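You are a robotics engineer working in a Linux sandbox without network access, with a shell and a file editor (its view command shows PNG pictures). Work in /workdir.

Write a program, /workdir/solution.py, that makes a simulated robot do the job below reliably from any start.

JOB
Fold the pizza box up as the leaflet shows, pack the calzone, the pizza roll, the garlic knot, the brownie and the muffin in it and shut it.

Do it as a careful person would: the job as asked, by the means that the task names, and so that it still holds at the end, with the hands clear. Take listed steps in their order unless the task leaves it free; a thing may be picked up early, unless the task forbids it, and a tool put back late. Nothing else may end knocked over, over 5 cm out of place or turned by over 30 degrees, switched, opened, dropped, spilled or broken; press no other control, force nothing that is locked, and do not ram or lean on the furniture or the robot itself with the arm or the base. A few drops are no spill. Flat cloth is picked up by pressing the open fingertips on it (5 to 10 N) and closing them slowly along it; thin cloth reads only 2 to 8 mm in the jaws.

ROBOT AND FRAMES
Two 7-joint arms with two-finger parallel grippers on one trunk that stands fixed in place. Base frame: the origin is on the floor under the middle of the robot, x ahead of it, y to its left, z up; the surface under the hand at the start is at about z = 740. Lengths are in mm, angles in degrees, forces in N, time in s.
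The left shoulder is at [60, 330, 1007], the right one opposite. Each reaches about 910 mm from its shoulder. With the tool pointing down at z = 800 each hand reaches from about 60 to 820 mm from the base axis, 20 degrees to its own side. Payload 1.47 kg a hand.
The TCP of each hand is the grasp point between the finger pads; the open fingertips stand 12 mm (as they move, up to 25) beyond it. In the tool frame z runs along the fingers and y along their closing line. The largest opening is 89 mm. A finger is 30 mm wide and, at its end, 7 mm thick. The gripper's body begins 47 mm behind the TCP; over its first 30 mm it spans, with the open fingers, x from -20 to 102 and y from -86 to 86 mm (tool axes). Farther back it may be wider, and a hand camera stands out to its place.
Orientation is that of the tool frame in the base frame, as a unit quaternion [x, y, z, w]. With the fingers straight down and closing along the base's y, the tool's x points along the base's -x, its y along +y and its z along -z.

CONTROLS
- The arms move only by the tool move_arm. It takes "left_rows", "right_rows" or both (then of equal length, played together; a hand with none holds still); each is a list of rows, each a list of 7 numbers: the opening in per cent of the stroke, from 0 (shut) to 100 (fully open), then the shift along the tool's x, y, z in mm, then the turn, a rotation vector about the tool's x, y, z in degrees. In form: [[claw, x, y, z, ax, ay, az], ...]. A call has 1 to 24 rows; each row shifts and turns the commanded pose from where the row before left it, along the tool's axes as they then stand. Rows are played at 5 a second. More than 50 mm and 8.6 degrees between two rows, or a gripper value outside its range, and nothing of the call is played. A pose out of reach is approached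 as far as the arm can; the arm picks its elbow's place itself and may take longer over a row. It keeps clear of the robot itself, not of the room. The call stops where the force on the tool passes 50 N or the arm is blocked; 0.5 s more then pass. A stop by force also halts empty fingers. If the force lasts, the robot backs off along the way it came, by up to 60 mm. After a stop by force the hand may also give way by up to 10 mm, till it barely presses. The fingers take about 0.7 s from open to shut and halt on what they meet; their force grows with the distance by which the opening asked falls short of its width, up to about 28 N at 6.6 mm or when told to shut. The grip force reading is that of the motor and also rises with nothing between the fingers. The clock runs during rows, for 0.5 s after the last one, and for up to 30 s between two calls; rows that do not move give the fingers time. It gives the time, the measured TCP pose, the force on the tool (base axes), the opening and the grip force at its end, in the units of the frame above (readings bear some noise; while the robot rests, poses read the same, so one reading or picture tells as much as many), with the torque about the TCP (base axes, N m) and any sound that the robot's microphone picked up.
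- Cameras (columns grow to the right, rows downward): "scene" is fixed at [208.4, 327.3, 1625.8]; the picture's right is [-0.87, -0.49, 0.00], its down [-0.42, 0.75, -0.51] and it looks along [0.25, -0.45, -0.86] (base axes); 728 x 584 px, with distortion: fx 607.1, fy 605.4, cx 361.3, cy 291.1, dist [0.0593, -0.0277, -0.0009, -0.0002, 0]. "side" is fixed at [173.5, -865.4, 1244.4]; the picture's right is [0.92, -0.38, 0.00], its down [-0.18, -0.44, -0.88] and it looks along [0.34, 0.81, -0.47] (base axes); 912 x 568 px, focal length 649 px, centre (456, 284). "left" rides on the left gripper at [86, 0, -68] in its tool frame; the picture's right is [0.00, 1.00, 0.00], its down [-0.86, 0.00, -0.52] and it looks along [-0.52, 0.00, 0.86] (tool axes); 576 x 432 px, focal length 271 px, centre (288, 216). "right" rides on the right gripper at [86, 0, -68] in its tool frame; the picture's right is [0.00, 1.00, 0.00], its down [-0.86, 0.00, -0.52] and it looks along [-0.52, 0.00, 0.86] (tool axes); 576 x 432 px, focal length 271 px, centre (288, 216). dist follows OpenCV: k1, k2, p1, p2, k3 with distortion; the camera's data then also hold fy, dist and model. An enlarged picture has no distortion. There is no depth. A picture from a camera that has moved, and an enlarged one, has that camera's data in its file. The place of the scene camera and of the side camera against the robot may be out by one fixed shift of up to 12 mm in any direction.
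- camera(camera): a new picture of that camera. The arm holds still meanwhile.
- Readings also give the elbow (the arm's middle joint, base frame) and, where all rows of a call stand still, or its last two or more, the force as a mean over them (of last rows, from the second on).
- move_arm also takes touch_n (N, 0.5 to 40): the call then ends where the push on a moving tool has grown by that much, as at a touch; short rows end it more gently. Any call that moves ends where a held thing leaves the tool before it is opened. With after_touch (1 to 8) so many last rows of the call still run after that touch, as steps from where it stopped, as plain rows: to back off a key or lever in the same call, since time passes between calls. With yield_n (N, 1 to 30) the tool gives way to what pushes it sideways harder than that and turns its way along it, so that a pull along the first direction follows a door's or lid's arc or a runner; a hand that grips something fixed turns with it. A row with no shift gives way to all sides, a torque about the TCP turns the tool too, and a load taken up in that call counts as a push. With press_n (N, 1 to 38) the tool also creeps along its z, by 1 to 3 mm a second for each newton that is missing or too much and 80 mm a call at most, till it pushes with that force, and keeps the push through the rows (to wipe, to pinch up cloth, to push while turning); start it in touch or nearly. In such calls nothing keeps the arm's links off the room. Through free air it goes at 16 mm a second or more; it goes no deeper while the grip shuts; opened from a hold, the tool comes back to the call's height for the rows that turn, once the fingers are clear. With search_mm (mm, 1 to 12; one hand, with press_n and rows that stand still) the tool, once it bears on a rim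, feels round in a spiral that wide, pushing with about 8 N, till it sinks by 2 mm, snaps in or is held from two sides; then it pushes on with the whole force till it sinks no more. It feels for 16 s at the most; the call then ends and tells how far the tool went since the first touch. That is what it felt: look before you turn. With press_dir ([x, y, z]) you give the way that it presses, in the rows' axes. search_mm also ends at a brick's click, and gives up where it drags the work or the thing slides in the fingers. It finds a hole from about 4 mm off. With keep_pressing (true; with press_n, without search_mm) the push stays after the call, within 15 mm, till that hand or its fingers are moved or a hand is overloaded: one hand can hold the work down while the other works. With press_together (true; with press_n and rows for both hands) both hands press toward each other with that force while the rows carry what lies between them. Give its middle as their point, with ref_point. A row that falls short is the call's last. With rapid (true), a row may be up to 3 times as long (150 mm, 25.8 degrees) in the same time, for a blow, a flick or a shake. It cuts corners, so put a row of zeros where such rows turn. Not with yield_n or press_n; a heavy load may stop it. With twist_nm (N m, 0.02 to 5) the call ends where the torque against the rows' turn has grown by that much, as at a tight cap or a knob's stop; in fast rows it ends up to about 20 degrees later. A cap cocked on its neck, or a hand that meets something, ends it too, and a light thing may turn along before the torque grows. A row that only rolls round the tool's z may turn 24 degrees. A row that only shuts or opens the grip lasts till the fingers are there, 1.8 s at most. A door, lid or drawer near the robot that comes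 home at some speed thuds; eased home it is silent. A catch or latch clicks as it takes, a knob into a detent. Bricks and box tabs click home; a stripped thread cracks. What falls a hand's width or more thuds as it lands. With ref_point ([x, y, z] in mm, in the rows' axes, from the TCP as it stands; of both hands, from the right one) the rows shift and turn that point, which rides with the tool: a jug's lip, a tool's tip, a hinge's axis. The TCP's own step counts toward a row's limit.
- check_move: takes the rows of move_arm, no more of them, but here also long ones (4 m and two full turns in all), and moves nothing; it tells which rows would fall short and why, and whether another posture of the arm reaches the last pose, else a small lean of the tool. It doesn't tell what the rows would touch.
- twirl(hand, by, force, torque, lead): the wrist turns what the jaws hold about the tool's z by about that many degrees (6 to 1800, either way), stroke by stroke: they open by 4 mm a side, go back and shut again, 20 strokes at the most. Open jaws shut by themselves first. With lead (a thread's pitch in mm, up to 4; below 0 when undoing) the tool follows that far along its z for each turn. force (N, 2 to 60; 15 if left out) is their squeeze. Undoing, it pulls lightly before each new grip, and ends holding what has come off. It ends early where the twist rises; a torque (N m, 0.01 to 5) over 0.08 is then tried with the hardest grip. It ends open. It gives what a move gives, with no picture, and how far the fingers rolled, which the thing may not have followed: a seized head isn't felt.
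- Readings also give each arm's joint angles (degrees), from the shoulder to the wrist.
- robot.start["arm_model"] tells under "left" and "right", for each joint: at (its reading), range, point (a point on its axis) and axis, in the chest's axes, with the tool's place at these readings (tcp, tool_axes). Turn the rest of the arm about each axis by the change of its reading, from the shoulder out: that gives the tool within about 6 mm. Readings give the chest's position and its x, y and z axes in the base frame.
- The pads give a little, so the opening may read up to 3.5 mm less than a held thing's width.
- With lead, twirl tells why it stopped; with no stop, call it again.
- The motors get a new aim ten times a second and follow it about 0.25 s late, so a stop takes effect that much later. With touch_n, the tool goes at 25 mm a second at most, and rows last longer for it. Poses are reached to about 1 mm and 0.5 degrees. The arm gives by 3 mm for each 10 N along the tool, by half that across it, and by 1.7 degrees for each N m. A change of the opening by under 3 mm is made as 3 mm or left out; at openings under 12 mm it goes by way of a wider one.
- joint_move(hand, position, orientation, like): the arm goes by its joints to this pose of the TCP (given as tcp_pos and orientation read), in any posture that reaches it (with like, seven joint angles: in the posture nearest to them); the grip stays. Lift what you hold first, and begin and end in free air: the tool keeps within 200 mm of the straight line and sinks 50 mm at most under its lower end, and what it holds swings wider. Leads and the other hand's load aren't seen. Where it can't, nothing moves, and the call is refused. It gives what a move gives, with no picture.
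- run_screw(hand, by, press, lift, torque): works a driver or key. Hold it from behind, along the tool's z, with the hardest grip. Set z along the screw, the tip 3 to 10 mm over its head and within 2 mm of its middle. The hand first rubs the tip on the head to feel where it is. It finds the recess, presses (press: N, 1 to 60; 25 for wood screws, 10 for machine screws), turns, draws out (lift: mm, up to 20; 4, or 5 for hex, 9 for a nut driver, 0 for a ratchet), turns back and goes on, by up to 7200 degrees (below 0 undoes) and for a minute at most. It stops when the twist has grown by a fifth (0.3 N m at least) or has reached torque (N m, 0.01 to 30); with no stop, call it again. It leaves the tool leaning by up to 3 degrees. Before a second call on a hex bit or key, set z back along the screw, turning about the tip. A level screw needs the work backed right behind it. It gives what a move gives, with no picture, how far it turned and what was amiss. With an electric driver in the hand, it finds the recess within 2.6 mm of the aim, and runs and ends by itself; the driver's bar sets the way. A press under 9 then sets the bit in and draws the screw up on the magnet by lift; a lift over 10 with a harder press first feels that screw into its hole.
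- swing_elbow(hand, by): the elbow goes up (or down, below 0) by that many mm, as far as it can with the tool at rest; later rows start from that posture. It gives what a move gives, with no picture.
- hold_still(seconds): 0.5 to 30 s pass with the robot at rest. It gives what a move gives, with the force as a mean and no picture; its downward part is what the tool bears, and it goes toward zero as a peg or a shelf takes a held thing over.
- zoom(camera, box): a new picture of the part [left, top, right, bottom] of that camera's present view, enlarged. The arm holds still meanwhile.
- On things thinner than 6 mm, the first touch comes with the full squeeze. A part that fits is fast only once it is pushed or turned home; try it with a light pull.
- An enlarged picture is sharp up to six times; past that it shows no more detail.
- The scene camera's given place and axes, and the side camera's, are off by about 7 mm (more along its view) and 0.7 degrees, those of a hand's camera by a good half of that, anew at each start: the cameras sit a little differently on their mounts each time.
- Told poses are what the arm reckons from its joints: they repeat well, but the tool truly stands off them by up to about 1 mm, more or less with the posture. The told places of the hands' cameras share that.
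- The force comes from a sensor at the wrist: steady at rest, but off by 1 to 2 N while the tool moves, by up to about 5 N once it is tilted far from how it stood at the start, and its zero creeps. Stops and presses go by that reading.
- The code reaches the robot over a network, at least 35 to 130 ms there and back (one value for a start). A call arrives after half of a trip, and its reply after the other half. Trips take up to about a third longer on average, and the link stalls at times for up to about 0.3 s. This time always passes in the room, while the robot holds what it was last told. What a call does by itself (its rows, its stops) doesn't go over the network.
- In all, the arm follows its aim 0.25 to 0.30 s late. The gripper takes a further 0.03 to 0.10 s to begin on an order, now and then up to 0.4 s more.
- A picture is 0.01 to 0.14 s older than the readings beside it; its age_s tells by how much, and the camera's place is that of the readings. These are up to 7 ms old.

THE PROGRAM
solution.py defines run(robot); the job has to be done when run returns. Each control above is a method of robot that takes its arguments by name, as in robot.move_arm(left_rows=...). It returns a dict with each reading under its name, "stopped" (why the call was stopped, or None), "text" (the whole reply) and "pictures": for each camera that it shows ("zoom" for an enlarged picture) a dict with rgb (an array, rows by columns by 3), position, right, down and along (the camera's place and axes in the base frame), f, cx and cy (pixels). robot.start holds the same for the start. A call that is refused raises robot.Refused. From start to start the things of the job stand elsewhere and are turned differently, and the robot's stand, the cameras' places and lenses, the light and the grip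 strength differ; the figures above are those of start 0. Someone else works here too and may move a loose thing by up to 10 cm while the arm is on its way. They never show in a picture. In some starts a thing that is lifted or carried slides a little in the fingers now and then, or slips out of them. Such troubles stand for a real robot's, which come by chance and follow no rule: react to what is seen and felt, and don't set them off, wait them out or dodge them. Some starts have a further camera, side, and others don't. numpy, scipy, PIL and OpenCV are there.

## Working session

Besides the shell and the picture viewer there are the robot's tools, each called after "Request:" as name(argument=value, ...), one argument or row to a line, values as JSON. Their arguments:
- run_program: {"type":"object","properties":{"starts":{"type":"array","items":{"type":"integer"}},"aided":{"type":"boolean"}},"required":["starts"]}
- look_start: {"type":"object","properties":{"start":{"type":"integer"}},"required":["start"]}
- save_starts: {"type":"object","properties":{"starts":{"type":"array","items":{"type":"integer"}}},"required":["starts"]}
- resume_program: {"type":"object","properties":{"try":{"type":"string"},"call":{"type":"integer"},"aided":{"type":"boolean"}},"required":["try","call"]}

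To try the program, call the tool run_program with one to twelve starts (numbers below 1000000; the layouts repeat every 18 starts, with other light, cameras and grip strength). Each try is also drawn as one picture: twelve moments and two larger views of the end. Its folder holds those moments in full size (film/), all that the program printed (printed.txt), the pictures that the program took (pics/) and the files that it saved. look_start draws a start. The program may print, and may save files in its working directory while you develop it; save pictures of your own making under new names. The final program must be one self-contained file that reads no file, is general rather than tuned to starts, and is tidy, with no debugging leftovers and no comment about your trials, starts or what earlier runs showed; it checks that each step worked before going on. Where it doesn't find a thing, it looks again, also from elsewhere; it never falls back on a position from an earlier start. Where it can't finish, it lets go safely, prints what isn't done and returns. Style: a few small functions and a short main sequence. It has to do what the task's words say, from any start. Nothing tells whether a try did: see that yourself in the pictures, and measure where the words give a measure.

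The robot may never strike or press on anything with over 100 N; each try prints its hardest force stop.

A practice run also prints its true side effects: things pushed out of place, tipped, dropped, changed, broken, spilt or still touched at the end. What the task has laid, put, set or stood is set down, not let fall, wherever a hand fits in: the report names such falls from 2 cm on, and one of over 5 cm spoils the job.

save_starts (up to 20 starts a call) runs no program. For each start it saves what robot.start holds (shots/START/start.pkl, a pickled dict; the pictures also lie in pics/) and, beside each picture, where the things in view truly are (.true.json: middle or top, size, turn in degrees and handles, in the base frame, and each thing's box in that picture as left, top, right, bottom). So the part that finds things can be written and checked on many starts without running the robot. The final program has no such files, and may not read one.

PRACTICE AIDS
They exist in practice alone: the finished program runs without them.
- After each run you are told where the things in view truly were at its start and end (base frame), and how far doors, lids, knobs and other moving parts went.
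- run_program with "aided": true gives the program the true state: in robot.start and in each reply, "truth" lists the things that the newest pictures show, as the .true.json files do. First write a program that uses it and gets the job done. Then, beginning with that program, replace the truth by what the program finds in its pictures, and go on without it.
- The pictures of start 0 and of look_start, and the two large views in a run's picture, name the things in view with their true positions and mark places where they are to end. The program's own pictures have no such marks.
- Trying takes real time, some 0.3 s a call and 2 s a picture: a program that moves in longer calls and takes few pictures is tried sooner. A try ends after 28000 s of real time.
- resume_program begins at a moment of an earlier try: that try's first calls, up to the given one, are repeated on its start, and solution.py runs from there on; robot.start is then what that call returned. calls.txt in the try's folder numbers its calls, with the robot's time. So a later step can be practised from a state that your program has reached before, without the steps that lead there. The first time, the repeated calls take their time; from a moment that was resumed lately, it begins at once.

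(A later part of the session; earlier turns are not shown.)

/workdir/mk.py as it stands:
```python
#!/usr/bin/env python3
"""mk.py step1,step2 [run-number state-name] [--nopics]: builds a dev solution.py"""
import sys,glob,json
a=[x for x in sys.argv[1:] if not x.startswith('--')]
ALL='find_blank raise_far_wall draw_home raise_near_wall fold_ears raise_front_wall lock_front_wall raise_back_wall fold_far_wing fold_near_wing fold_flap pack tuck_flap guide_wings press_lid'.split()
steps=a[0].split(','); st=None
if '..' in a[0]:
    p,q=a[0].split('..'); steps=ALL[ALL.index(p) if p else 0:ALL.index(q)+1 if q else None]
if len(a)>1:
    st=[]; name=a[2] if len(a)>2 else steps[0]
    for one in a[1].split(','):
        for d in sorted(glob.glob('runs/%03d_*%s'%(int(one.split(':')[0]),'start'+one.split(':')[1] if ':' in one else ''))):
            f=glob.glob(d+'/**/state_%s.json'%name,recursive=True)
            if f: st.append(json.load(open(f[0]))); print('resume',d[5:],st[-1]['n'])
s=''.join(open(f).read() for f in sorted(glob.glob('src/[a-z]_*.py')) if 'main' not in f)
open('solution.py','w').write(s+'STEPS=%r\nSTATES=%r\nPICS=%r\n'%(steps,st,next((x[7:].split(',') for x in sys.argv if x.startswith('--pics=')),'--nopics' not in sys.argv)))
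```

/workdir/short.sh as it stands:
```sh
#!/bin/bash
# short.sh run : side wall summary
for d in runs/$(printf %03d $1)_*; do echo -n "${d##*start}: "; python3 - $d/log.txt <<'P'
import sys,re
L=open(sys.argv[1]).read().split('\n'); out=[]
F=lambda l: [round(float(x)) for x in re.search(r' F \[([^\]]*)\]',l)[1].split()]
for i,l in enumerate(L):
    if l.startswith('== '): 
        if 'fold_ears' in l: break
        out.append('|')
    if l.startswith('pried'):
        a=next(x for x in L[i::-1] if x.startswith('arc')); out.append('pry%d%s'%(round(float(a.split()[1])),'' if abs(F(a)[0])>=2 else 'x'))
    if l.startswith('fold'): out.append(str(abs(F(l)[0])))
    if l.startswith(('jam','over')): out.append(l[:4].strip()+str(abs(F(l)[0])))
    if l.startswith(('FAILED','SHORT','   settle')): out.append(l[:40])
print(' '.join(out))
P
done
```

```bash
cd /workdir && ./mk.py ..draw_home --nopics && cat src/b_spot.py src/b_see.py
```

```text
# ---------------------------------------------------------------- seeing the food

Food = namedtuple("Food", "name width gap waist tint shape")
SCORES = {}  # DEV
Sighting = namedtuple("Sighting", "place yaw level")
ARC = np.column_stack(cos_sin(np.arange(0, 361, 15)))
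HALF_MOON, SQUARE, ROUND = ARC[:13] * [29, -29] + [0, 14.5], ARC[3::6] * 28, ARC * 22
FOODS = [Food("calzone", 28, 25.7, 7, (0.30, 0.45), HALF_MOON),
         Food("pizza roll", 44, 39.5, 11, (0.38, 0.43), ROUND),
         Food("garlic knot", 42, 39.1, 12, (0.205, 0.425), ROUND),
         Food("brownie", 40, 35.5, 18, (0.22, 0.07), SQUARE),
         Food("muffin", 45, 40.5, 18, (0.23, 0.495), ROUND)]


def turned(shape, yaw):
    return shape @ rot(Z, yaw)[:2, :2].T


def stencil(shape, yaw):
    """A filter that takes the mean inside the turned shape less half the mean in a band round it."""
    inside = np.zeros((81 * 3, 81 * 3), np.uint8)
    cv2.fillPoly(inside, [np.round((turned(shape, yaw) + 40) * 3 + 1).astype(np.int32)], 1)
    band = (ndimage.distance_transform_edt(1 - inside) <= 15) - inside.astype(float)
    return 9 * cv2.resize(inside / inside.sum() - 0.5 * band / band.sum(), (81, 81), interpolation=cv2.INTER_AREA)


def food_scores(food, view, grey, grid):
    """How well the food's shape and colour fit at each point of the grid, and its best yaw there."""
    red, yellow = np.moveaxis(np.nan_to_num(view.tints(grid) - grey), -1, 0)
    hue, light = yellow - 1.4 * red, view.light(grid)
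    if food.shape is SQUARE:
        foodness = np.min([(0.19 - np.abs(hue + 0.27)) / 0.06, (0.32 - yellow) / 0.06, -light / 0.15], axis=0)
    else:
        crust, dough, sauce = (yellow - 0.35) / 0.06, np.minimum(hue - 0.05, yellow - 0.25) / 0.05, (red - 0.27) / 0.05
        foodness = np.minimum(np.max([crust, dough, sauce], axis=0), (light + 0.6) / 0.2)
    yaws = np.arange(0, 1 if food.shape is ROUND else 90 if food.shape is SQUARE else 360, 5)
    fits = np.array([cv2.filter2D(np.clip(foodness, 0, 1), -1, stencil(food.shape, yaw)) for yaw in yaws])
    mean = np.dstack([cv2.GaussianBlur(part, (0, 0), 6) for part in (red, yellow)])
    return fits.max(axis=0) - 2 * np.linalg.norm(mean - food.tint, axis=2), yaws[fits.argmax(axis=0)]


def spot_foods(view, grey, foods, middle, span, level, least):
    """The foods that score over least within span of the middle, by name, if they lie at that level over the table."""
    grid = np.stack(np.meshgrid(*[np.arange(m - s, m + s) for m, s in zip(middle, span)], TABLE + level), -1)[:, :, 0]
    maps = {food.name: food_scores(food, view, grey, grid + food.waist * Z) for food in foods}
    seen = {}
    while maps:
        name = max(maps, key=lambda n: maps[n][0].max())
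        scores, yaws = maps.pop(name)
        at = np.unravel_index(scores.argmax(), scores.shape)
        if scores[at] > least:
            seen[name] = Sighting(grid[at][:2], yaws[at], level)
            SCORES[name] = scores[at]  # DEV
            for others, _ in maps.values():
                others[np.linalg.norm(grid - grid[at], axis=2) < 28] = 0
    return seen


class Eye:
    """The left hand's camera and what it has found out: its own errors and where the box is."""

    def __init__(self, arms):
        self.arms, self.mount, self.grey, self.box = arms, np.zeros(6), np.zeros(2), None

    def view(self):
        return View(self.arms.call("camera", camera="left")["pictures"]["left"], self.mount)

    @staticmethod
    def stand(point, yaw, tilt=31):
        """The hand's pose with the camera at that point; at a tilt of 31 degrees it looks straight down."""
        axes = rot(Z, yaw) @ rot(Y, tilt) @ DOWN
        return point - axes @ [86, 0, -68], axes, 100

    def look_from(self, point, yaw, tilt=31):
        """Takes the camera to that point and gives its view."""
        stand = self.stand(np.array(point, float), yaw, tilt)
        hover(self.arms, "left", stand, 100)
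        if abs(self.arms.now["left_joint angles"][2]) > 60:
            print('   rejump', self.arms.now["left_joint angles"])  # DEV
            self.arms.jump("left", *stand[:2])
        return self.view()

    def survey(self):
        """Finds the flat blank from three sides, which also shows how the camera sits on its mount."""
        self.arms.jump("left", *self.stand(np.array([360, -60, 1060]), 10, 20)[:2])
        for shift in ([0, 0, 0], [0, 40, 50], [-30, -30, 20]):
            stands = ([360, -60, 1060], 10, 20), ([430, -110, 1090], 180), ([430, -120, 1060], 90)
            views = [self.look_from(np.add(point, shift), *turn) for point, *turn in stands]
            pose = rough_pose(views[1], BLANK, np.array([430, -130, 0]), (160, 45))
            pose, mount, share = fit_pose([view.picture for view in views], BLANK, pose, self.mount, True)
            note(self, 'survey', pose, share, mount)  # DEV
            if share > 0.25:
                self.mount, self.box = mount, Box(pose, pose[2])
                self.grey = np.nanmedian(views[1].tints(placed(pose, BLANK[:, 0] + 20 * BLANK[:, 1])), axis=0)
                return
        raise Failed("the blank was not found")

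    def find_box(self, shape, u=0, v=0, yaw=90):
        """Finds the box anew from over its point (u, v); gives the last view."""
        guess = np.r_[self.box.centre[:2], self.box.yaw]
        for aside, height in ((0, 290), (30, 350), (-20, 400)):
            view = self.look_from(self.box.at(u, v + aside, height), yaw + self.box.yaw)
            rough = rough_pose(view, shape, guess, (112, 15))
            pose, _, share = fit_pose([view.picture], shape, rough, self.mount, False)
            note(self, 'find', pose, share)  # DEV
            if share > 0.2:
                self.box = Box(pose, pose[2])
                return view
        raise Failed("the box was not found")

    def sees_brown(self, view, points):
        """For each of these points, whether the view shows card or wood there rather than the table."""
        return np.sum(view.tints(np.array(points)) - self.grey, axis=1) > 0.2

    def foods(self, view, foods, middle, span, level, within=np.inf, least=0.5):
        seen = spot_foods(view, self.grey, foods, middle, span, level, least)
        note_foods(self, seen, foods, view, middle, span, level)  # DEV
        return {name: s for name, s in seen.items() if np.linalg.norm(s.place - middle) < within}


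# ---------------------------------------------------------------- seeing the box

class Box:
    """The box's frame: u points away from the robot, v to the front wall, z up from the table."""

    def __init__(self, centre, yaw, tilt=0):
        """With a tilt, the box is tipped up on its front edge."""
        self.yaw, self.axes = yaw, rot(Z, yaw) @ rot(X, -tilt)
        self.centre = np.array([*centre[:2], TABLE]) + (rot(Z, yaw) - self.axes) @ (95.5 * Y)

    def at(self, u, v, z):
        return self.centre + self.axes @ [u, v, z]

    def local(self, point):
        return self.axes.T @ (np.asarray(point) - self.centre)

    def clearance(self, place):
        """How far the place (x, y) lies outside the walls."""
        return np.max(np.abs(self.local([*place, TABLE])[:2]) - [91, 96])


def outline(z, *segments):
    """Pairs of a point (u, v, z) and its outward normal along these edges of the far half and their mirror images."""
    half = []
    for u0, v0, u1, v1 in segments:
        length = np.hypot(u1 - u0, v1 - v0)
        normal = (v0 - v1) / length, (u1 - u0) / length, 0
        half += [(point, normal) for point in np.linspace((u0, v0, z), (u1, v1, z), int(length / 7) + 1)]
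    return np.r_[half, np.multiply(half, [-1, 1, 1])]


BLANK = outline(2, (4, 183, 27, 183), (36, 186, 59, 186), (68, 183, 78, 183), (81.8, 179, 84.1, 150),
                (95, 145.5, 115, 145.5), (119, 143, 126.7, 128.5), (128, 122, 128, 96), (130, 87, 130, -87),
                (128, -96, 128, -117), (126.7, -123.3, 119, -140), (117.5, -188, 117.5, -290),
                (77, -318, 67.5, -345), (62, -348, 4, -348))
NEAR_HALF = BLANK[BLANK[:, 0, 0] < 89]
RIM = outline(45, (4, 96, 82, 96), (90.5, 86, 90.5, -80))


class View:
    """A picture from a hand's camera; mount is the camera's error of place (mm) and turn (degrees)."""

    def __init__(self, picture, mount):
        told = np.column_stack([picture[name] for name in ("right", "down", "along")])
        self.position, self.axes = picture["position"] + told @ mount[:3], told @ rot(mount[3:], 1)
        self.picture = picture

    @cached_property
    def logs(self):
        return np.log(cv2.GaussianBlur(self.picture["rgb"].astype(np.float32), (0, 0), 1.0) + 4)

    def pixels(self, points):
        seen = (points - self.position) @ self.axes
        middle = np.array([self.picture["cx"], self.picture["cy"]]) - 0.5
        return seen[..., :2] / np.maximum(seen[..., 2:], 1) * self.picture["f"] + middle

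    def sample(self, field, points):
        """The values of a picture-sized field at these points in the room; NaN outside the picture."""
        columns, rows = np.moveaxis(self.pixels(points), -1, 0)
        return ndimage.map_coordinates(field, [rows, columns], order=1, cval=np.nan)

    def tints(self, points):
        """log(red / green) and log(green / blue) at these points, which do not change with the light's strength."""
        return np.stack([self.sample(self.logs[..., i] - self.logs[..., i + 1], points) for i in (0, 1)], -1)

    def light(self, points):
        """The log of the brightness at these points over their median's."""
        logs = self.sample(self.logs[..., 0], points)
        return np.nan_to_num(logs - np.nanmedian(logs))

    def brownness(self):
        """High on card, low on the table, NaN on the black fingers."""
        red, _, blue = cv2.GaussianBlur(self.picture["rgb"].astype(np.float32), (0, 0), 0.8).transpose(2, 0, 1)
        return np.where(red > 0.3 * np.median(red), (red - blue) / (red + blue + 10), np.nan)


def placed(pose, points):
    """Points of the box's frame in the room, for the box's pose (x, y, yaw)."""
    return points @ rot(Z, pose[2]).T + [pose[0], pose[1], TABLE]


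def rough_pose(view, shape, guess, span):
    """The pose within span (mm, degrees) of the guess with most brown inside the outline and least outside."""
    field, (points, normals) = view.brownness(), shape[::2].swapaxes(0, 1)
    steps = np.arange(-span[0], span[0] + 1, 7)
    shifts = np.stack(np.meshgrid(steps, steps, [0]), -1).reshape(-1, 1, 3)
    best = []
    for yaw in guess[2] + np.arange(-span[1], span[1] + 1, 3):
        inside, outside = (view.sample(field, placed((*guess[:2], yaw), points + by * normals) + shifts)
                           for by in (-8, 8))
        scores = np.nansum(np.clip(inside - outside, -0.15, 0.15), axis=1)
        best.append((scores.max(), *(guess[:2] + shifts[scores.argmax(), 0, :2]), yaw))
    return np.array(max(best)[1:])


def edge_points(view, shape, pose, reach):
    """The outline's points with an edge of card within reach, that edge's pixels, and the normals there per mm."""
    points, normals = shape.swapaxes(0, 1)
    offsets = np.arange(-reach - 2, reach + 2.01, 0.25)
    profiles = view.sample(view.brownness(), placed(pose, points[:, None] + offsets[:, None] * normals[:, None]))
    falls = np.nan_to_num(profiles[:, :-16] - profiles[:, 16:])
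    weights = np.maximum(falls - 0.6 * falls.max(axis=1, keepdims=True), 0) + 1e-9
    offset = weights @ offsets[8:-8] / weights.sum(axis=1)
    good = (falls.max(axis=1) > 0.09) & np.isfinite(profiles).all(axis=1)
    found, aside, beyond = (view.pixels(placed(pose, points + offset[:, None] * normals + by))[good]
                            for by in (0, np.cross(Z, normals), normals))
    across = (aside - found)[:, ::-1] * [1, -1]
    return points[good], found, across / np.sum(across * (beyond - found), axis=1, keepdims=True)


def fit_pose(pictures, shape, pose, mount, calibrate):
    """Fits the outline to the pictures' edges. Gives the pose, the mount and the least share of it that was seen."""
    def misses(values):
        return [np.sum((View(picture, mount + values[3:]).pixels(placed(values[:3], points)) - found) * across, axis=1)
                for picture, (points, found, across) in zip(pictures, edges)]

    def costs(values):
        return np.r_[reach / 5 * np.arctan(np.concatenate(misses(values)) * 5 / reach), values[3:] * stiffness]

    stiffness = np.array([0.6, 0.6, 0.25, 10, 10, 20]) if calibrate else 100
    values = np.r_[pose, np.zeros(6)]
    for reach in (16, 8, 4):
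        edges = [edge_points(View(picture, mount + values[3:]), shape, values[:3], reach) for picture in pictures]
        values = optimize.least_squares(costs, values).x
    share = min(np.sum(np.abs(miss) < 1.5) for miss in misses(values)) / len(shape)
    return values[:3], mount + values[3:], share
```

Request:
run_program(
  starts=[238,220,202,184,231,206],
  aided=true,
)

```text
start 238: the program ran to its end; ended at 104 s after 59 calls; force stops 0; side effects: pizza box left side is still touched; picture: runs/125_start238/film.png
truly, at the start (base frame, mm): pizza box middle [351.0, -175.0, 741.0], turned -179.0 degrees; calzone middle [315.0, 192.0, 764.0], turned -89.0 degrees; pizza box inside top [351.0, -176.0, 743.0], turned -179.0 degrees; pizza roll middle [417.0, 196.0, 763.0], turned -89.0 degrees; garlic knot middle [519.0, 197.0, 763.0], turned -89.0 degrees; brownie middle [367.0, 123.0, 763.0], turned -89.0 degrees; muffin middle [469.0, 124.0, 766.0], turned -89.0 degrees; pizza box front wall middle [349.0, -59.0, 741.0], turned to -0.0 degrees (shut 90.0, open 0.0); pizza box wall top middle [348.0, -34.0, 741.0], turned to 0.0 degrees (shut 90.0, open 0.0); pizza box inner wall middle [348.0, -10.0, 741.0], turned to 0.0 degrees (shut 90.0, open 0.0); pizza box left front ear middle [459.0, -55.0, 741.0], turned to -0.0 degrees (shut 90.0, open 0.0); pizza box left side middle [462.0, -172.0, 741.0], turned to 0.0 degrees (shut 90.0, open 0.0); pizza box right front ear middle [238.0, -59.0, 741.0], turned to -0.0 degrees (shut 90.0, open 0.0); bread board middle [417.0, 160.0, 746.0], turned -89.0 degrees; pizza box right side middle [240.0, -177.0, 741.0], turned to 0.0 degrees (shut 90.0, open 0.0); pizza box back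 wall middle [354.0, -290.0, 741.0], turned to -0.0 degrees (shut 90.0, open 0.0)
truly, at the end (base frame, mm): pizza box middle [431.0, -156.0, 742.0], turned 175.0 degrees; calzone middle [315.0, 192.0, 764.0], turned -89.0 degrees; pizza box inside top [431.0, -158.0, 744.0], turned 175.0 degrees; pizza roll middle [417.0, 196.0, 763.0], turned -89.0 degrees; garlic knot middle [519.0, 197.0, 763.0], turned -89.0 degrees; brownie middle [367.0, 123.0, 763.0], turned -89.0 degrees; muffin middle [469.0, 124.0, 766.0], turned -89.0 degrees; pizza box left side middle [520.0, -164.0, 764.0], turned to 89.7 degrees (shut 90.0, open 0.0); pizza box left front ear middle [530.0, -46.0, 764.0], turned to -1.0 degrees (shut 90.0, open 0.0); pizza box left back ear middle [510.0, -278.0, 763.0], turned to -1.0 degrees (shut 90.0, open 0.0); pizza box front wall middle [441.0, -41.0, 743.0], turned to 0.0 degrees (shut 90.0, open 0.0); pizza box back wall middle [421.0, -271.0, 742.0], turned to 0.3 degrees (shut 90.0, open 0.0); pizza box wall top middle [443.0, -16.0, 743.0], turned to -0.0 degrees (shut 90.0, open 0.0); pizza box inner wall middle [445.0, 9.0, 743.0], turned to -0.0 degrees (shut 90.0, open 0.0); pizza box right front ear middle [331.0, -29.0, 743.0], turned to 0.3 degrees (shut 90.0, open 0.0); pizza box right side middle [321.0, -146.0, 742.0], turned to -0.1 degrees (shut 90.0, open 0.0)
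truly, parts that move: pizza box front wall turns from 90 (shut) to 0 (open) degrees: -0 at the start, -0 to 0.1 on the way, 0 at the end; pizza box wall top turns from 90 (shut) to 0 (open) degrees: 0 at the start, 0 to 0 on the way, -0 at the end; pizza box inner wall turns from 90 (shut) to 0 (open) degrees: 0 at the start, 0 to 0 on the way, -0 at the end; pizza box left front ear turns from 90 (shut) to 0 (open) degrees: -0 at the start, -4.3 to 0.1 on the way, -1 at the end; pizza box left side turns from 90 (shut) to 0 (open) degrees: 0 at the start, 0 to 136.5 on the way, 89.7 at the end; pizza box right front ear turns from 90 (shut) to 0 (open) degrees: -0 at the start, -0 to 0.3 on the way, 0.3 at the end; pizza box right side turns from 90 (shut) to 0 (open) degrees: 0 at the start, -5.8 to 0.5 on the way, -0.1 at the end; pizza box back wall turns from 90 (shut) to 0 (open) degrees: -0 at the start, -0.5 to 0.3 on the way, 0.3 at the end
== end call 59 t 103.1

start 220: the program ran to its end; ended at 70 s after 38 calls; force stops 0; side effects: pizza box left side is still touched; picture: runs/125_start220/film.png
truly, at the start (base frame, mm): pizza box middle [351.0, -175.0, 741.0], turned -179.0 degrees; calzone middle [315.0, 192.0, 764.0], turned -89.0 degrees; pizza box inside top [351.0, -176.0, 743.0], turned -179.0 degrees; pizza roll middle [417.0, 196.0, 763.0], turned -89.0 degrees; garlic knot middle [519.0, 197.0, 763.0], turned -89.0 degrees; brownie middle [367.0, 123.0, 763.0], turned -89.0 degrees; muffin middle [469.0, 124.0, 766.0], turned -89.0 degrees; pizza box left front ear middle [459.0, -55.0, 741.0], turned to -0.0 degrees (shut 90.0, open 0.0); pizza box left side middle [462.0, -172.0, 741.0], turned to 0.0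 degrees (shut 90.0, open 0.0); pizza box front wall middle [349.0, -59.0, 741.0], turned to -0.0 degrees (shut 90.0, open 0.0); pizza box wall top middle [348.0, -34.0, 741.0], turned to 0.0 degrees (shut 90.0, open 0.0); pizza box inner wall middle [348.0, -10.0, 741.0], turned to 0.0 degrees (shut 90.0, open 0.0); pizza box left back ear middle [464.0, -287.0, 741.0], turned to 0.0 degrees (shut 90.0, open 0.0); pizza box back wall middle [354.0, -290.0, 741.0], turned to -0.0 degrees (shut 90.0, open 0.0); pizza box right front ear middle [238.0, -59.0, 741.0], turned to -0.0 degrees (shut 90.0, open 0.0); pizza box right side middle [240.0, -177.0, 741.0], turned to 0.0 degrees (shut 90.0, open 0.0)
truly, at the end (base frame, mm): pizza box middle [432.0, -155.0, 742.0], turned 175.0 degrees; calzone middle [315.0, 192.0, 764.0], turned -89.0 degrees; pizza box inside top [432.0, -157.0, 743.0], turned 175.0 degrees; pizza roll middle [417.0, 196.0, 763.0], turned -89.0 degrees; garlic knot middle [519.0, 197.0, 763.0], turned -89.0 degrees; brownie middle [367.0, 123.0, 763.0], turned -89.0 degrees; muffin middle [469.0, 124.0, 766.0], turned -89.0 degrees; pizza box left side middle [520.0, -163.0, 763.0], turned to 90.0 degrees (shut 90.0, open 0.0); pizza box left front ear middle [531.0, -46.0, 763.0], turned to -1.3 degrees (shut 90.0, open 0.0); pizza box left back ear middle [511.0, -278.0, 763.0], turned to -1.3 degrees (shut 90.0, open 0.0); pizza box front wall middle [442.0, -40.0, 742.0], turned to 0.2 degrees (shut 90.0, open 0.0); pizza box back wall middle [422.0, -271.0, 742.0], turned to -0.1 degrees (shut 90.0, open 0.0); pizza box wall top middle [444.0, -15.0, 742.0], turned to 0.0 degrees (shut 90.0, open 0.0); pizza box inner wall middle [446.0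, 9.0, 742.0], turned to 0.0 degrees (shut 90.0, open 0.0); pizza box right side middle [321.0, -146.0, 742.0], turned to 0.6 degrees (shut 90.0, open 0.0); pizza box right front ear middle [332.0, -28.0, 742.0], turned to 0.1 degrees (shut 90.0, open 0.0)
truly, parts that move: pizza box left front ear turns from 90 (shut) to 0 (open) degrees: -0 at the start, -2 to -0 on the way, -1.3 at the end; pizza box left side turns from 90 (shut) to 0 (open) degrees: 0 at the start, 0 to 135.3 on the way, 90 at the end; pizza box front wall turns from 90 (shut) to 0 (open) degrees: -0 at the start, -0 to 0.2 on the way, 0.2 at the end; pizza box wall top turns from 90 (shut) to 0 (open) degrees: 0 at the start, 0 to 0 on the way, 0 at the end; pizza box inner wall turns from 90 (shut) to 0 (open) degrees: 0 at the start, 0 to 0 on the way, 0 at the end; pizza box left back ear turns from 90 (shut) to 0 (open) degrees: 0 at the start, -2 to 0 on the way, -1.3 at the end; pizza box back wall turns from 90 (shut) to 0 (open) degrees: -0 at the start, -0.1 to 0.1 on the way, -0.1 at the end; pizza box right front ear turns from 90 (shut) to 0 (open) degrees: -0 at the start, -0 to 0.1 on the way, 0.1 at the end
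== end call 38 t 69.9

start 202: the program ran to its end; ended at 72 s after 39 calls; force stops 0; side effects: pizza box left side is still touched; picture: runs/125_start202/film.png
truly, at the start (base frame, mm): pizza box middle [351.0, -175.0, 741.0], turned -179.0 degrees; calzone middle [315.0, 192.0, 764.0], turned -89.0 degrees; pizza box inside top [351.0, -176.0, 743.0], turned -179.0 degrees; pizza roll middle [417.0, 196.0, 763.0], turned -89.0 degrees; garlic knot middle [519.0, 197.0, 763.0], turned -89.0 degrees; brownie middle [367.0, 123.0, 763.0], turned -89.0 degrees; muffin middle [469.0, 125.0, 766.0], turned -89.0 degrees; pizza box left front ear middle [459.0, -54.0, 741.0], turned to -0.0 degrees (shut 90.0, open 0.0); pizza box left side middle [462.0, -172.0, 741.0], turned to 0.0 degrees (shut 90.0, open 0.0); pizza box front wall middle [349.0, -59.0, 741.0], turned to -0.0 degrees (shut 90.0, open 0.0); pizza box wall top middle [348.0, -34.0, 741.0], turned to 0.0 degrees (shut 90.0, open 0.0); bread board middle [417.0, 160.0, 746.0], turned -89.0 degrees; pizza box inner wall middle [348.0, -9.0, 741.0], turned to 0.0 degrees (shut 90.0, open 0.0); pizza box left back ear middle [464.0, -287.0, 741.0], turned to 0.0 degrees (shut 90.0, open 0.0); pizza box right front ear middle [238.0, -59.0, 741.0], turned to -0.0 degrees (shut 90.0, open 0.0); pizza box back wall middle [354.0, -290.0, 741.0], turned to -0.0 degrees (shut 90.0, open 0.0)
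truly, at the end (base frame, mm): pizza box middle [432.0, -156.0, 742.0], turned 175.0 degrees; pizza box inside top [432.0, -158.0, 743.0], turned 175.0 degrees; pizza roll middle [417.0, 196.0, 763.0], turned -89.0 degrees; garlic knot middle [519.0, 197.0, 763.0], turned -89.0 degrees; brownie middle [367.0, 123.0, 763.0], turned -89.0 degrees; muffin middle [469.0, 125.0, 766.0], turned -89.0 degrees; pizza box left side middle [521.0, -165.0, 763.0], turned to 89.6 degrees (shut 90.0, open 0.0); pizza box left front ear middle [532.0, -47.0, 763.0], turned to -1.1 degrees (shut 90.0, open 0.0); pizza box left back ear middle [511.0, -279.0, 763.0], turned to -1.1 degrees (shut 90.0, open 0.0); pizza box front wall middle [443.0, -41.0, 742.0], turned to 0.1 degrees (shut 90.0, open 0.0); pizza box back wall middle [421.0, -272.0, 742.0], turned to -0.0 degrees (shut 90.0, open 0.0); pizza box wall top middle [445.0, -16.0, 742.0], turned to -0.0 degrees (shut 90.0, open 0.0); pizza box inner wall middle [448.0, 8.0, 742.0], turned to -0.0 degrees (shut 90.0, open 0.0); pizza box right front ear middle [333.0, -29.0, 742.0], turned to 0.2 degrees (shut 90.0, open 0.0); pizza box right side middle [322.0, -146.0, 742.0], turned to 0.1 degrees (shut 90.0, open 0.0); pizza box leaflet middle [750.0, -191.0, 873.0], turned -88.0 degrees
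truly, parts that move: pizza box left front ear turns from 90 (shut) to 0 (open) degrees: -0 at the start, -3.2 to -0 on the way, -1.1 at the end; pizza box left side turns from 90 (shut) to 0 (open) degrees: 0 at the start, 0 to 135.9 on the way, 89.6 at the end; pizza box front wall turns from 90 (shut) to 0 (open) degrees: -0 at the start, -0 to 0.1 on the way, 0.1 at the end; pizza box wall top turns from 90 (shut) to 0 (open) degrees: 0 at the start, 0 to 0 on the way, -0 at the end; pizza box inner wall turns from 90 (shut) to 0 (open) degrees: 0 at the start, 0 to 0 on the way, -0 at the end; pizza box left back ear turns from 90 (shut) to 0 (open) degrees: 0 at the start, -3.2 to 0 on the way, -1.1 at the end; pizza box right front ear turns from 90 (shut) to 0 (open) degrees: -0 at the start, -0 to 0.2 on the way, 0.2 at the end; pizza box back wall turns from 90 (shut) to 0 (open) degrees: -0 at the start, -0 to 0.1 on the way, -0 at the end
== end call 39 t 71.7

start 184: the program ran to its end; ended at 71 s after 39 calls; force stops 0; side effects: pizza box left side is still touched; picture: runs/125_start184/film.png
truly, at the start (base frame, mm): pizza box middle [351.0, -175.0, 741.0], turned -179.0 degrees; calzone middle [315.0, 192.0, 764.0], turned -89.0 degrees; pizza box inside top [351.0, -176.0, 743.0], turned -179.0 degrees; pizza roll middle [417.0, 196.0, 763.0], turned -89.0 degrees; garlic knot middle [519.0, 197.0, 763.0], turned -89.0 degrees; brownie middle [367.0, 123.0, 763.0], turned -89.0 degrees; muffin middle [469.0, 125.0, 766.0], turned -89.0 degrees; pizza box left front ear middle [459.0, -54.0, 741.0], turned to -0.0 degrees (shut 90.0, open 0.0); pizza box front wall middle [349.0, -59.0, 741.0], turned to -0.0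 degrees (shut 90.0, open 0.0); pizza box left side middle [462.0, -172.0, 741.0], turned to 0.0 degrees (shut 90.0, open 0.0); pizza box wall top middle [348.0, -34.0, 741.0], turned to 0.0 degrees (shut 90.0, open 0.0); pizza box inner wall middle [348.0, -9.0, 741.0], turned to 0.0 degrees (shut 90.0, open 0.0); bread board middle [417.0, 160.0, 746.0], turned -89.0 degrees; pizza box right front ear middle [238.0, -59.0, 741.0], turned to -0.0 degrees (shut 90.0, open 0.0); pizza box left back ear middle [464.0, -287.0, 741.0], turned to 0.0 degrees (shut 90.0, open 0.0); pizza box leaflet middle [750.0, -191.0, 873.0], turned -88.0 degrees
truly, at the end (base frame, mm): pizza box middle [432.0, -156.0, 742.0], turned 175.0 degrees; calzone middle [315.0, 192.0, 764.0], turned -89.0 degrees; pizza box inside top [432.0, -157.0, 743.0], turned 175.0 degrees; pizza roll middle [417.0, 196.0, 763.0], turned -89.0 degrees; garlic knot middle [519.0, 197.0, 763.0], turned -89.0 degrees; brownie middle [367.0, 123.0, 763.0], turned -89.0 degrees; muffin middle [469.0, 125.0, 766.0], turned -89.0 degrees; pizza box left side middle [521.0, -163.0, 763.0], turned to 89.7 degrees (shut 90.0, open 0.0); pizza box left front ear middle [531.0, -46.0, 763.0], turned to -1.1 degrees (shut 90.0, open 0.0); pizza box left back ear middle [511.0, -278.0, 763.0], turned to -1.1 degrees (shut 90.0, open 0.0); pizza box front wall middle [442.0, -40.0, 742.0], turned to 0.1 degrees (shut 90.0, open 0.0); pizza box back wall middle [422.0, -271.0, 742.0], turned to 0.0 degrees (shut 90.0, open 0.0); pizza box wall top middle [444.0, -15.0, 742.0], turned to -0.0 degrees (shut 90.0, open 0.0); pizza box inner wall middle [446.0, 9.0, 742.0], turned to -0.0 degrees (shut 90.0, open 0.0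); pizza box right front ear middle [332.0, -29.0, 742.0], turned to 0.0 degrees (shut 90.0, open 0.0); pizza box right side middle [322.0, -146.0, 742.0], turned to 0.1 degrees (shut 90.0, open 0.0)
truly, parts that move: pizza box left front ear turns from 90 (shut) to 0 (open) degrees: -0 at the start, -3.9 to -0 on the way, -1.1 at the end; pizza box front wall turns from 90 (shut) to 0 (open) degrees: -0 at the start, -0 to 0.1 on the way, 0.1 at the end; pizza box left side turns from 90 (shut) to 0 (open) degrees: 0 at the start, 0 to 136.3 on the way, 89.7 at the end; pizza box wall top turns from 90 (shut) to 0 (open) degrees: 0 at the start, 0 to 0 on the way, -0 at the end; pizza box inner wall turns from 90 (shut) to 0 (open) degrees: 0 at the start, 0 to 0 on the way, -0 at the end; pizza box right front ear turns from 90 (shut) to 0 (open) degrees: -0 at the start, -0 to -0 on the way, 0 at the end; pizza box left back ear turns from 90 (shut) to 0 (open) degrees: 0 at the start, -3.9 to 0 on the way, -1.1 at the end; pizza box lid turns from 90 (shut) to 0 (open) degrees: 0 at the start, 0 to 0 on the way, 0 at the end
== end call 39 t 70.8

start 231: the program ran to its end; ended at 70 s after 38 calls; force stops 0; side effects: pizza box left side is still touched; picture: runs/125_start231/film.png
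truly, at the start (base frame, mm): pizza box middle [364.0, -138.0, 741.0], turned 165.0 degrees; calzone middle [302.0, 192.0, 764.0], turned -85.0 degrees; pizza box inside top [363.0, -140.0, 743.0], turned 165.0 degrees; pizza roll middle [403.0, 204.0, 763.0], turned -85.0 degrees; garlic knot middle [505.0, 212.0, 763.0], turned -85.0 degrees; brownie middle [359.0, 128.0, 763.0], turned -85.0 degrees; muffin middle [460.0, 136.0, 766.0], turned -85.0 degrees; pizza box left side middle [471.0, -166.0, 741.0], turned to 0.0 degrees (shut 90.0, open 0.0); pizza box left front ear middle [501.0, -52.0, 741.0], turned to -0.0 degrees (shut 90.0, open 0.0); pizza box front wall middle [393.0, -26.0, 741.0], turned to -0.0 degrees (shut 90.0, open 0.0); pizza box wall top middle [400.0, -2.0, 741.0], turned to -0.0 degrees (shut 90.0, open 0.0); pizza box left back ear middle [441.0, -277.0, 741.0], turned to 0.0 degrees (shut 90.0, open 0.0); pizza box inner wall middle [406.0, 22.0, 741.0], turned to 0.0 degrees (shut 90.0, open 0.0); pizza box back wall middle [335.0, -250.0, 741.0], turned to -0.0 degrees (shut 90.0, open 0.0); pizza box right side middle [257.0, -110.0, 741.0], turned to 0.0 degrees (shut 90.0, open 0.0); bread board middle [406.0, 168.0, 746.0], turned -85.0 degrees
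truly, at the end (base frame, mm): pizza box middle [431.0, -159.0, 742.0], turned 175.0 degrees; calzone middle [302.0, 192.0, 764.0], turned -85.0 degrees; pizza box inside top [431.0, -161.0, 743.0], turned 175.0 degrees; pizza roll middle [403.0, 204.0, 763.0], turned -85.0 degrees; garlic knot middle [505.0, 212.0, 763.0], turned -85.0 degrees; brownie middle [359.0, 128.0, 763.0], turned -85.0 degrees; muffin middle [460.0, 136.0, 766.0], turned -85.0 degrees; pizza box left side middle [520.0, -167.0, 763.0], turned to 89.8 degrees (shut 90.0, open 0.0); pizza box left front ear middle [531.0, -50.0, 763.0], turned to -1.2 degrees (shut 90.0, open 0.0); pizza box left back ear middle [510.0, -282.0, 763.0], turned to -1.2 degrees (shut 90.0, open 0.0); pizza box front wall middle [442.0, -44.0, 742.0], turned to 0.1 degrees (shut 90.0, open 0.0); pizza box back wall middle [420.0, -274.0, 742.0], turned to -0.0 degrees (shut 90.0, open 0.0); pizza box wall top middle [444.0, -19.0, 742.0], turned to -0.0 degrees (shut 90.0, open 0.0); pizza box inner wall middle [446.0, 5.0, 742.0], turned to -0.0 degrees (shut 90.0, open 0.0); pizza box right front ear middle [332.0, -32.0, 742.0], turned to 0.1 degrees (shut 90.0, open 0.0); pizza box right side middle [321.0, -149.0, 742.0], turned to 0.2 degrees (shut 90.0, open 0.0)
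truly, parts that move: pizza box left side turns from 90 (shut) to 0 (open) degrees: 0 at the start, 0 to 135.7 on the way, 89.8 at the end; pizza box left front ear turns from 90 (shut) to 0 (open) degrees: -0 at the start, -2.7 to -0 on the way, -1.2 at the end; pizza box front wall turns from 90 (shut) to 0 (open) degrees: -0 at the start, -0 to 0.1 on the way, 0.1 at the end; pizza box wall top turns from 90 (shut) to 0 (open) degrees: -0 at the start, -0 to -0 on the way, -0 at the end; pizza box left back ear turns from 90 (shut) to 0 (open) degrees: 0 at the start, -2.7 to 0 on the way, -1.2 at the end; pizza box inner wall turns from 90 (shut) to 0 (open) degrees: 0 at the start, 0 to 0 on the way, -0 at the end; pizza box back wall turns from 90 (shut) to 0 (open) degrees: -0 at the start, -0.1 to 0.1 on the way, -0 at the end; pizza box right side turns from 90 (shut) to 0 (open) degrees: 0 at the start, -0.1 to 0.6 on the way, 0.2 at the end
== end call 38 t 69.3

start 206: the program ran to its end; ended at 71 s after 38 calls; force stops 0; side effects: pizza box left side is still touched; picture: runs/125_start206/film.png
truly, at the start (base frame, mm): pizza box middle [516.0, -141.0, 741.0], turned 166.0 degrees; calzone middle [330.0, 195.0, 764.0], turned -92.0 degrees; pizza box inside top [516.0, -142.0, 743.0], turned 166.0 degrees; pizza roll middle [432.0, 194.0, 763.0], turned -92.0 degrees; garlic knot middle [534.0, 190.0, 763.0], turned -92.0 degrees; brownie middle [378.0, 124.0, 763.0], turned -92.0 degrees; muffin middle [480.0, 120.0, 766.0], turned -92.0 degrees; pizza box right side middle [409.0, -115.0, 741.0], turned to 0.0 degrees (shut 90.0, open 0.0); pizza box right back ear middle [381.0, -226.0, 741.0], turned to 0.0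 degrees (shut 90.0, open 0.0); pizza box back wall middle [489.0, -253.0, 741.0], turned to -0.0 degrees (shut 90.0, open 0.0); pizza box right front ear middle [437.0, 0.0, 741.0], turned to -0.0 degrees (shut 90.0, open 0.0); pizza box front wall middle [544.0, -28.0, 741.0], turned to -0.0 degrees (shut 90.0, open 0.0); pizza box wall top middle [549.0, -4.0, 741.0], turned to 0.0 degrees (shut 90.0, open 0.0); dishtowel middle [677.0, 156.0, 768.0], its own corners [[634.0, 176.0, 741.0], [664.0, 237.0, 766.0], [632.0, 220.0, 768.0], [717.0, 38.0, 754.0]], 16% lying open; pizza box left side middle [624.0, -167.0, 741.0], turned to 0.0 degrees (shut 90.0, open 0.0); pizza box inner wall middle [555.0, 20.0, 741.0], turned to 0.0 degrees (shut 90.0, open 0.0)
truly, at the end (base frame, mm): pizza box middle [430.0, -159.0, 742.0], turned 175.0 degrees; calzone middle [330.0, 195.0, 764.0], turned -92.0 degrees; pizza box inside top [429.0, -160.0, 743.0], turned 175.0 degrees; pizza roll middle [432.0, 194.0, 763.0], turned -92.0 degrees; garlic knot middle [534.0, 190.0, 763.0], turned -92.0 degrees; brownie middle [378.0, 124.0, 763.0], turned -92.0 degrees; muffin middle [480.0, 120.0, 766.0], turned -92.0 degrees; pizza box left side middle [518.0, -167.0, 764.0], turned to 89.8 degrees (shut 90.0, open 0.0); pizza box left front ear middle [530.0, -50.0, 763.0], turned to -1.2 degrees (shut 90.0, open 0.0); pizza box left back ear middle [508.0, -282.0, 763.0], turned to -1.2 degrees (shut 90.0, open 0.0); pizza box front wall middle [440.0, -43.0, 742.0], turned to 0.0 degrees (shut 90.0, open 0.0); pizza box back wall middle [419.0, -274.0, 742.0], turned to 0.0 degrees (shut 90.0, open 0.0); pizza box wall top middle [443.0, -19.0, 742.0], turned to -0.0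 degrees (shut 90.0, open 0.0); pizza box inner wall middle [445.0, 6.0, 742.0], turned to -0.0 degrees (shut 90.0, open 0.0); pizza box right front ear middle [331.0, -31.0, 742.0], turned to 0.0 degrees (shut 90.0, open 0.0); pizza box right side middle [319.0, -148.0, 742.0], turned to 0.1 degrees (shut 90.0, open 0.0)
truly, parts that move: pizza box right side turns from 90 (shut) to 0 (open) degrees: 0 at the start, 0 to 0.7 on the way, 0.1 at the end; pizza box right back ear turns from 90 (shut) to 0 (open) degrees: 0 at the start, 0 to 0.1 on the way, 0.1 at the end; pizza box back wall turns from 90 (shut) to 0 (open) degrees: -0 at the start, -0.1 to 0.2 on the way, 0 at the end; pizza box right front ear turns from 90 (shut) to 0 (open) degrees: -0 at the start, -0 to -0 on the way, 0 at the end; pizza box front wall turns from 90 (shut) to 0 (open) degrees: -0 at the start, -0 to -0 on the way, 0 at the end; pizza box wall top turns from 90 (shut) to 0 (open) degrees: 0 at the start, 0 to 0 on the way, -0 at the end; pizza box left side turns from 90 (shut) to 0 (open) degrees: 0 at the start, 0 to 135.7 on the way, 89.8 at the end; pizza box inner wall turns from 90 (shut) to 0 (open) degrees: 0 at the start, 0 to 0 on the way, -0 at the end
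== end call 38 t 70.2
```

```bash
cd /workdir; ./short.sh 125; cut -c1-220 runs/125_start238/log.txt | head -90; grep -h "low tip\|braced" runs/125_*/log.txt | cut -c1-200
```

```text
184: | | pry29 over9 | |
202: | | pry29 over8 | |
206: | | pry25 over8 | |
220: | | pry24 over8 | |
231: | | pry24 over8 | |
238: | | pry24 over0 pry29 over9 | |
== find_blank call 0 t 0.0
    survey [ 353.7 -174.7    1.3] share 0.37 [ 3.6  1.1 -2.7 -0.   0.1 -0. ] ('err', array([2.7, 0.3, 0.3]))
    after ([351.0, -175.0, 741.0], -179.0, 0) 
        bw~-0 lid 0
== raise_far_wall call 10 t 20.5
    find [ 350.3 -176.     1.5] share 0.32  ('err', array([-0.7, -1. ,  0.5]))
low tip 2.9 p [-91.1  -0.   18.9] e [0. 0. 0.] F [-0.4 -0.1  0.1] w 88.9 O [-0.2  0.2  0.3]
braced tip p [-85.4  -0.2  16.6] e [ 0.6 -0.2  0.4] F [0.4 0.8 2.1] w 88.9 O [-0.1  0.1  0.2]
arc 0.6 p [99.7 -0.7 25.6] e [ 5.4 -0.7  1.1] F [10.2 -0.4 -0.2] w 54.9 O [-5.2  0.2  9. ]
arc 6.6 p [96.3 -1.  31.6] e [ 5.2 -1.   1.3] F [ 9.8  0.1 -0.9] w 54.9 O [-5.5  0.1  8.9]
arc 11.5 p [93.3 -0.7 37.6] e [ 5.  -0.7  0.9] F [10.3  0.3 -0.6] w 54.9 O [-6.2  0.1  9.5]
arc 16.8 p [90.4 -0.9 43.9] e [ 5.5 -0.9  1.5] F [11.  -0.5  0. ] w 55.3 O [-6.9  0.1  9.4]
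arc 20.5 p [86.3 -1.  48.5] e [ 5.4 -1.   1. ] F [10.2  0.4 -0.3] w 54.9 O [-7.2 -0.5  9.2]
arc 24.5 p [82.  -1.1 53.4] e [ 5.4 -1.1  1.4] F [10.5 -0.  -0.5] w 54.9 O [-7.3 -0.3  9.2]
pried p [113.   -0.2  41.8] e [ 0.3 -0.2 -0.9] F [ 0.1  0.1 -0.1] w 52.8 O [-4.  -1.3  7.2]
over p [48.1  0.4 46.1] e [ 0.1  0.4 -0.5] F [ 0.   0.3 -0.3] w 31.1 O [-4.1 -1.   7.5]
    find [ 328.1 -178.1    1.5] share 0.35  ('err', array([ 0.1, -1.1,  0.5]))
    find [ 327.1 -178.3    1.2] share 0.29  ('err', array([-0.9, -1.3,  0.2]))
low tip -3.9 p [-90.7  -0.2  12.1] e [0. 0. 0.] F [0.2 0.2 0.4] w 88.9 O [-0.1 -0.1  0.3]
braced tip p [-86.3  -1.1  12.8] e [ 0.2 -1.1  1.9] F [-0.6  0.8  2.8] w 88.9 O [-0.  -0.2  0.1]
arc 1.5 p [101.   -1.3  26.5] e [ 6.8 -1.3  2. ] F [11.7  0.3 -1.2] w 55.3 O [-7.5  0.6 10.9]
arc 6.1 p [98.3 -1.2 31.1] e [ 7.3 -1.2  0.9] F [13.8 -1.1 -2.1] w 55.6 O [-9.8  1.2 11.5]
arc 12.5 p [96.2 -1.3 38.6] e [ 7.9 -1.3  2. ] F [15.3 -0.7 -1.6] w 56.0 O [-11.4   1.3  11.8]
arc 18.8 p [93.5 -1.  45.9] e [ 8.7 -1.   3.6] F [15.2 -2.4  1.3] w 56.3 O [-11.6   1.1  11.7]
arc 23.5 p [91.3 -1.4 51.5] e [10.5 -1.4  4.3] F [16.1 -2.2  4.3] w 56.3 O [-11.8   1.1  11.6]
arc 28.9 p [88.2 -1.1 57.8] e [11.2 -1.1  6. ] F [15.8 -3.   8. ] w 56.3 O [-11.6   1.   11.7]
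pried p [113.2  -0.   42.5] e [ 0.5 -0.  -0.2] F [-0.  -0.4 -0.1] w 53.2 O [-2.  -0.2  9. ]
over p [54.7  0.4 49.4] e [6.8 0.4 2.8] F [ 9.1 -0.   1.9] w 32.9 O [-3.8  0.5  9.6]
    after ([329.0, -178.0, 742.0], -179.0, 0) ls=90
== draw_home call 54 t 96.8
    find [ 431.  -155.6   -4.7] share 0.56  ('err', array([0. , 0.4, 0.3]))
    after ([431.0, -156.0, 742.0], 175.0, 0) ls=90
== end call 59 t 103.1
low tip -5.4 p [-91.4  -0.7  10.6] e [0. 0. 0.] F [-0.4 -0.3  0.8] w 88.7 O [-0.6 -0.3  0.6]
braced tip p [-85.7   0.1  11.6] e [1.  0.1 1.5] F [ 0.4 -0.7  2.4] w 88.7 O [-0.5 -0.3  0.8]
low tip -5.2 p [-91.5  -0.5  10.8] e [0. 0. 0.] F [-0.2 -0.2  0.9] w 88.8 O [ 0.1 -0.   0. ]
braced tip p [-85.7  -0.1  11.2] e [ 1.  -0.1  1. ] F [-0.1  0.3  2.6] w 88.8 O [ 0.1 -0.  -0.3]
low tip 0.2 p [-90.8  -0.2  16.2] e [0. 0. 0.] F [-0.4  0.2  0.7] w 88.8 O [-0.4  0.   0.5]
braced tip p [-85.8   0.2  13.8] e [0.2 0.2 0.3] F [-0.6  0.1  1.6] w 88.8 O [-0.3  0.1  0.6]
low tip -5.6 p [-90.7  -0.3  10.4] e [0. 0. 0.] F [-0.2  0.   0. ] w 89.0 O [-0.2  0.   0.2]
braced tip p [-87.   -0.4  10.6] e [-0.3 -0.4  0.6] F [-0.6  0.4  2.1] w 89.0 O [-0.2 -0.1  0.4]
low tip 0.1 p [-91.1   0.1  16.1] e [0. 0. 0.] F [0.1 0.  1. ] w 88.8 O [0.  0.  0.2]
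braced tip p [-86.2  -0.1  13.5] e [-0.2 -0.1  0.1] F [-0.  -0.3  0.6] w 88.8 O [-0.1  0.2 -0.1]
low tip 2.9 p [-91.1  -0.   18.9] e [0. 0. 0.] F [-0.4 -0.1  0.1] w 88.9 O [-0.2  0.2  0.3]
braced tip p [-85.4  -0.2  16.6] e [ 0.6 -0.2  0.4] F [0.4 0.8 2.1] w 88.9 O [-0.1  0.1  0.2]
low tip -3.9 p [-90.7  -0.2  12.1] e [0. 0. 0.] F [0.2 0.2 0.4] w 88.9 O [-0.1 -0.1  0.3]
braced tip p [-86.3  -1.1  12.8] e [ 0.2 -1.1  1.9] F [-0.6  0.8  2.8] w 88.9 O [-0.  -0.2  0.1]
```

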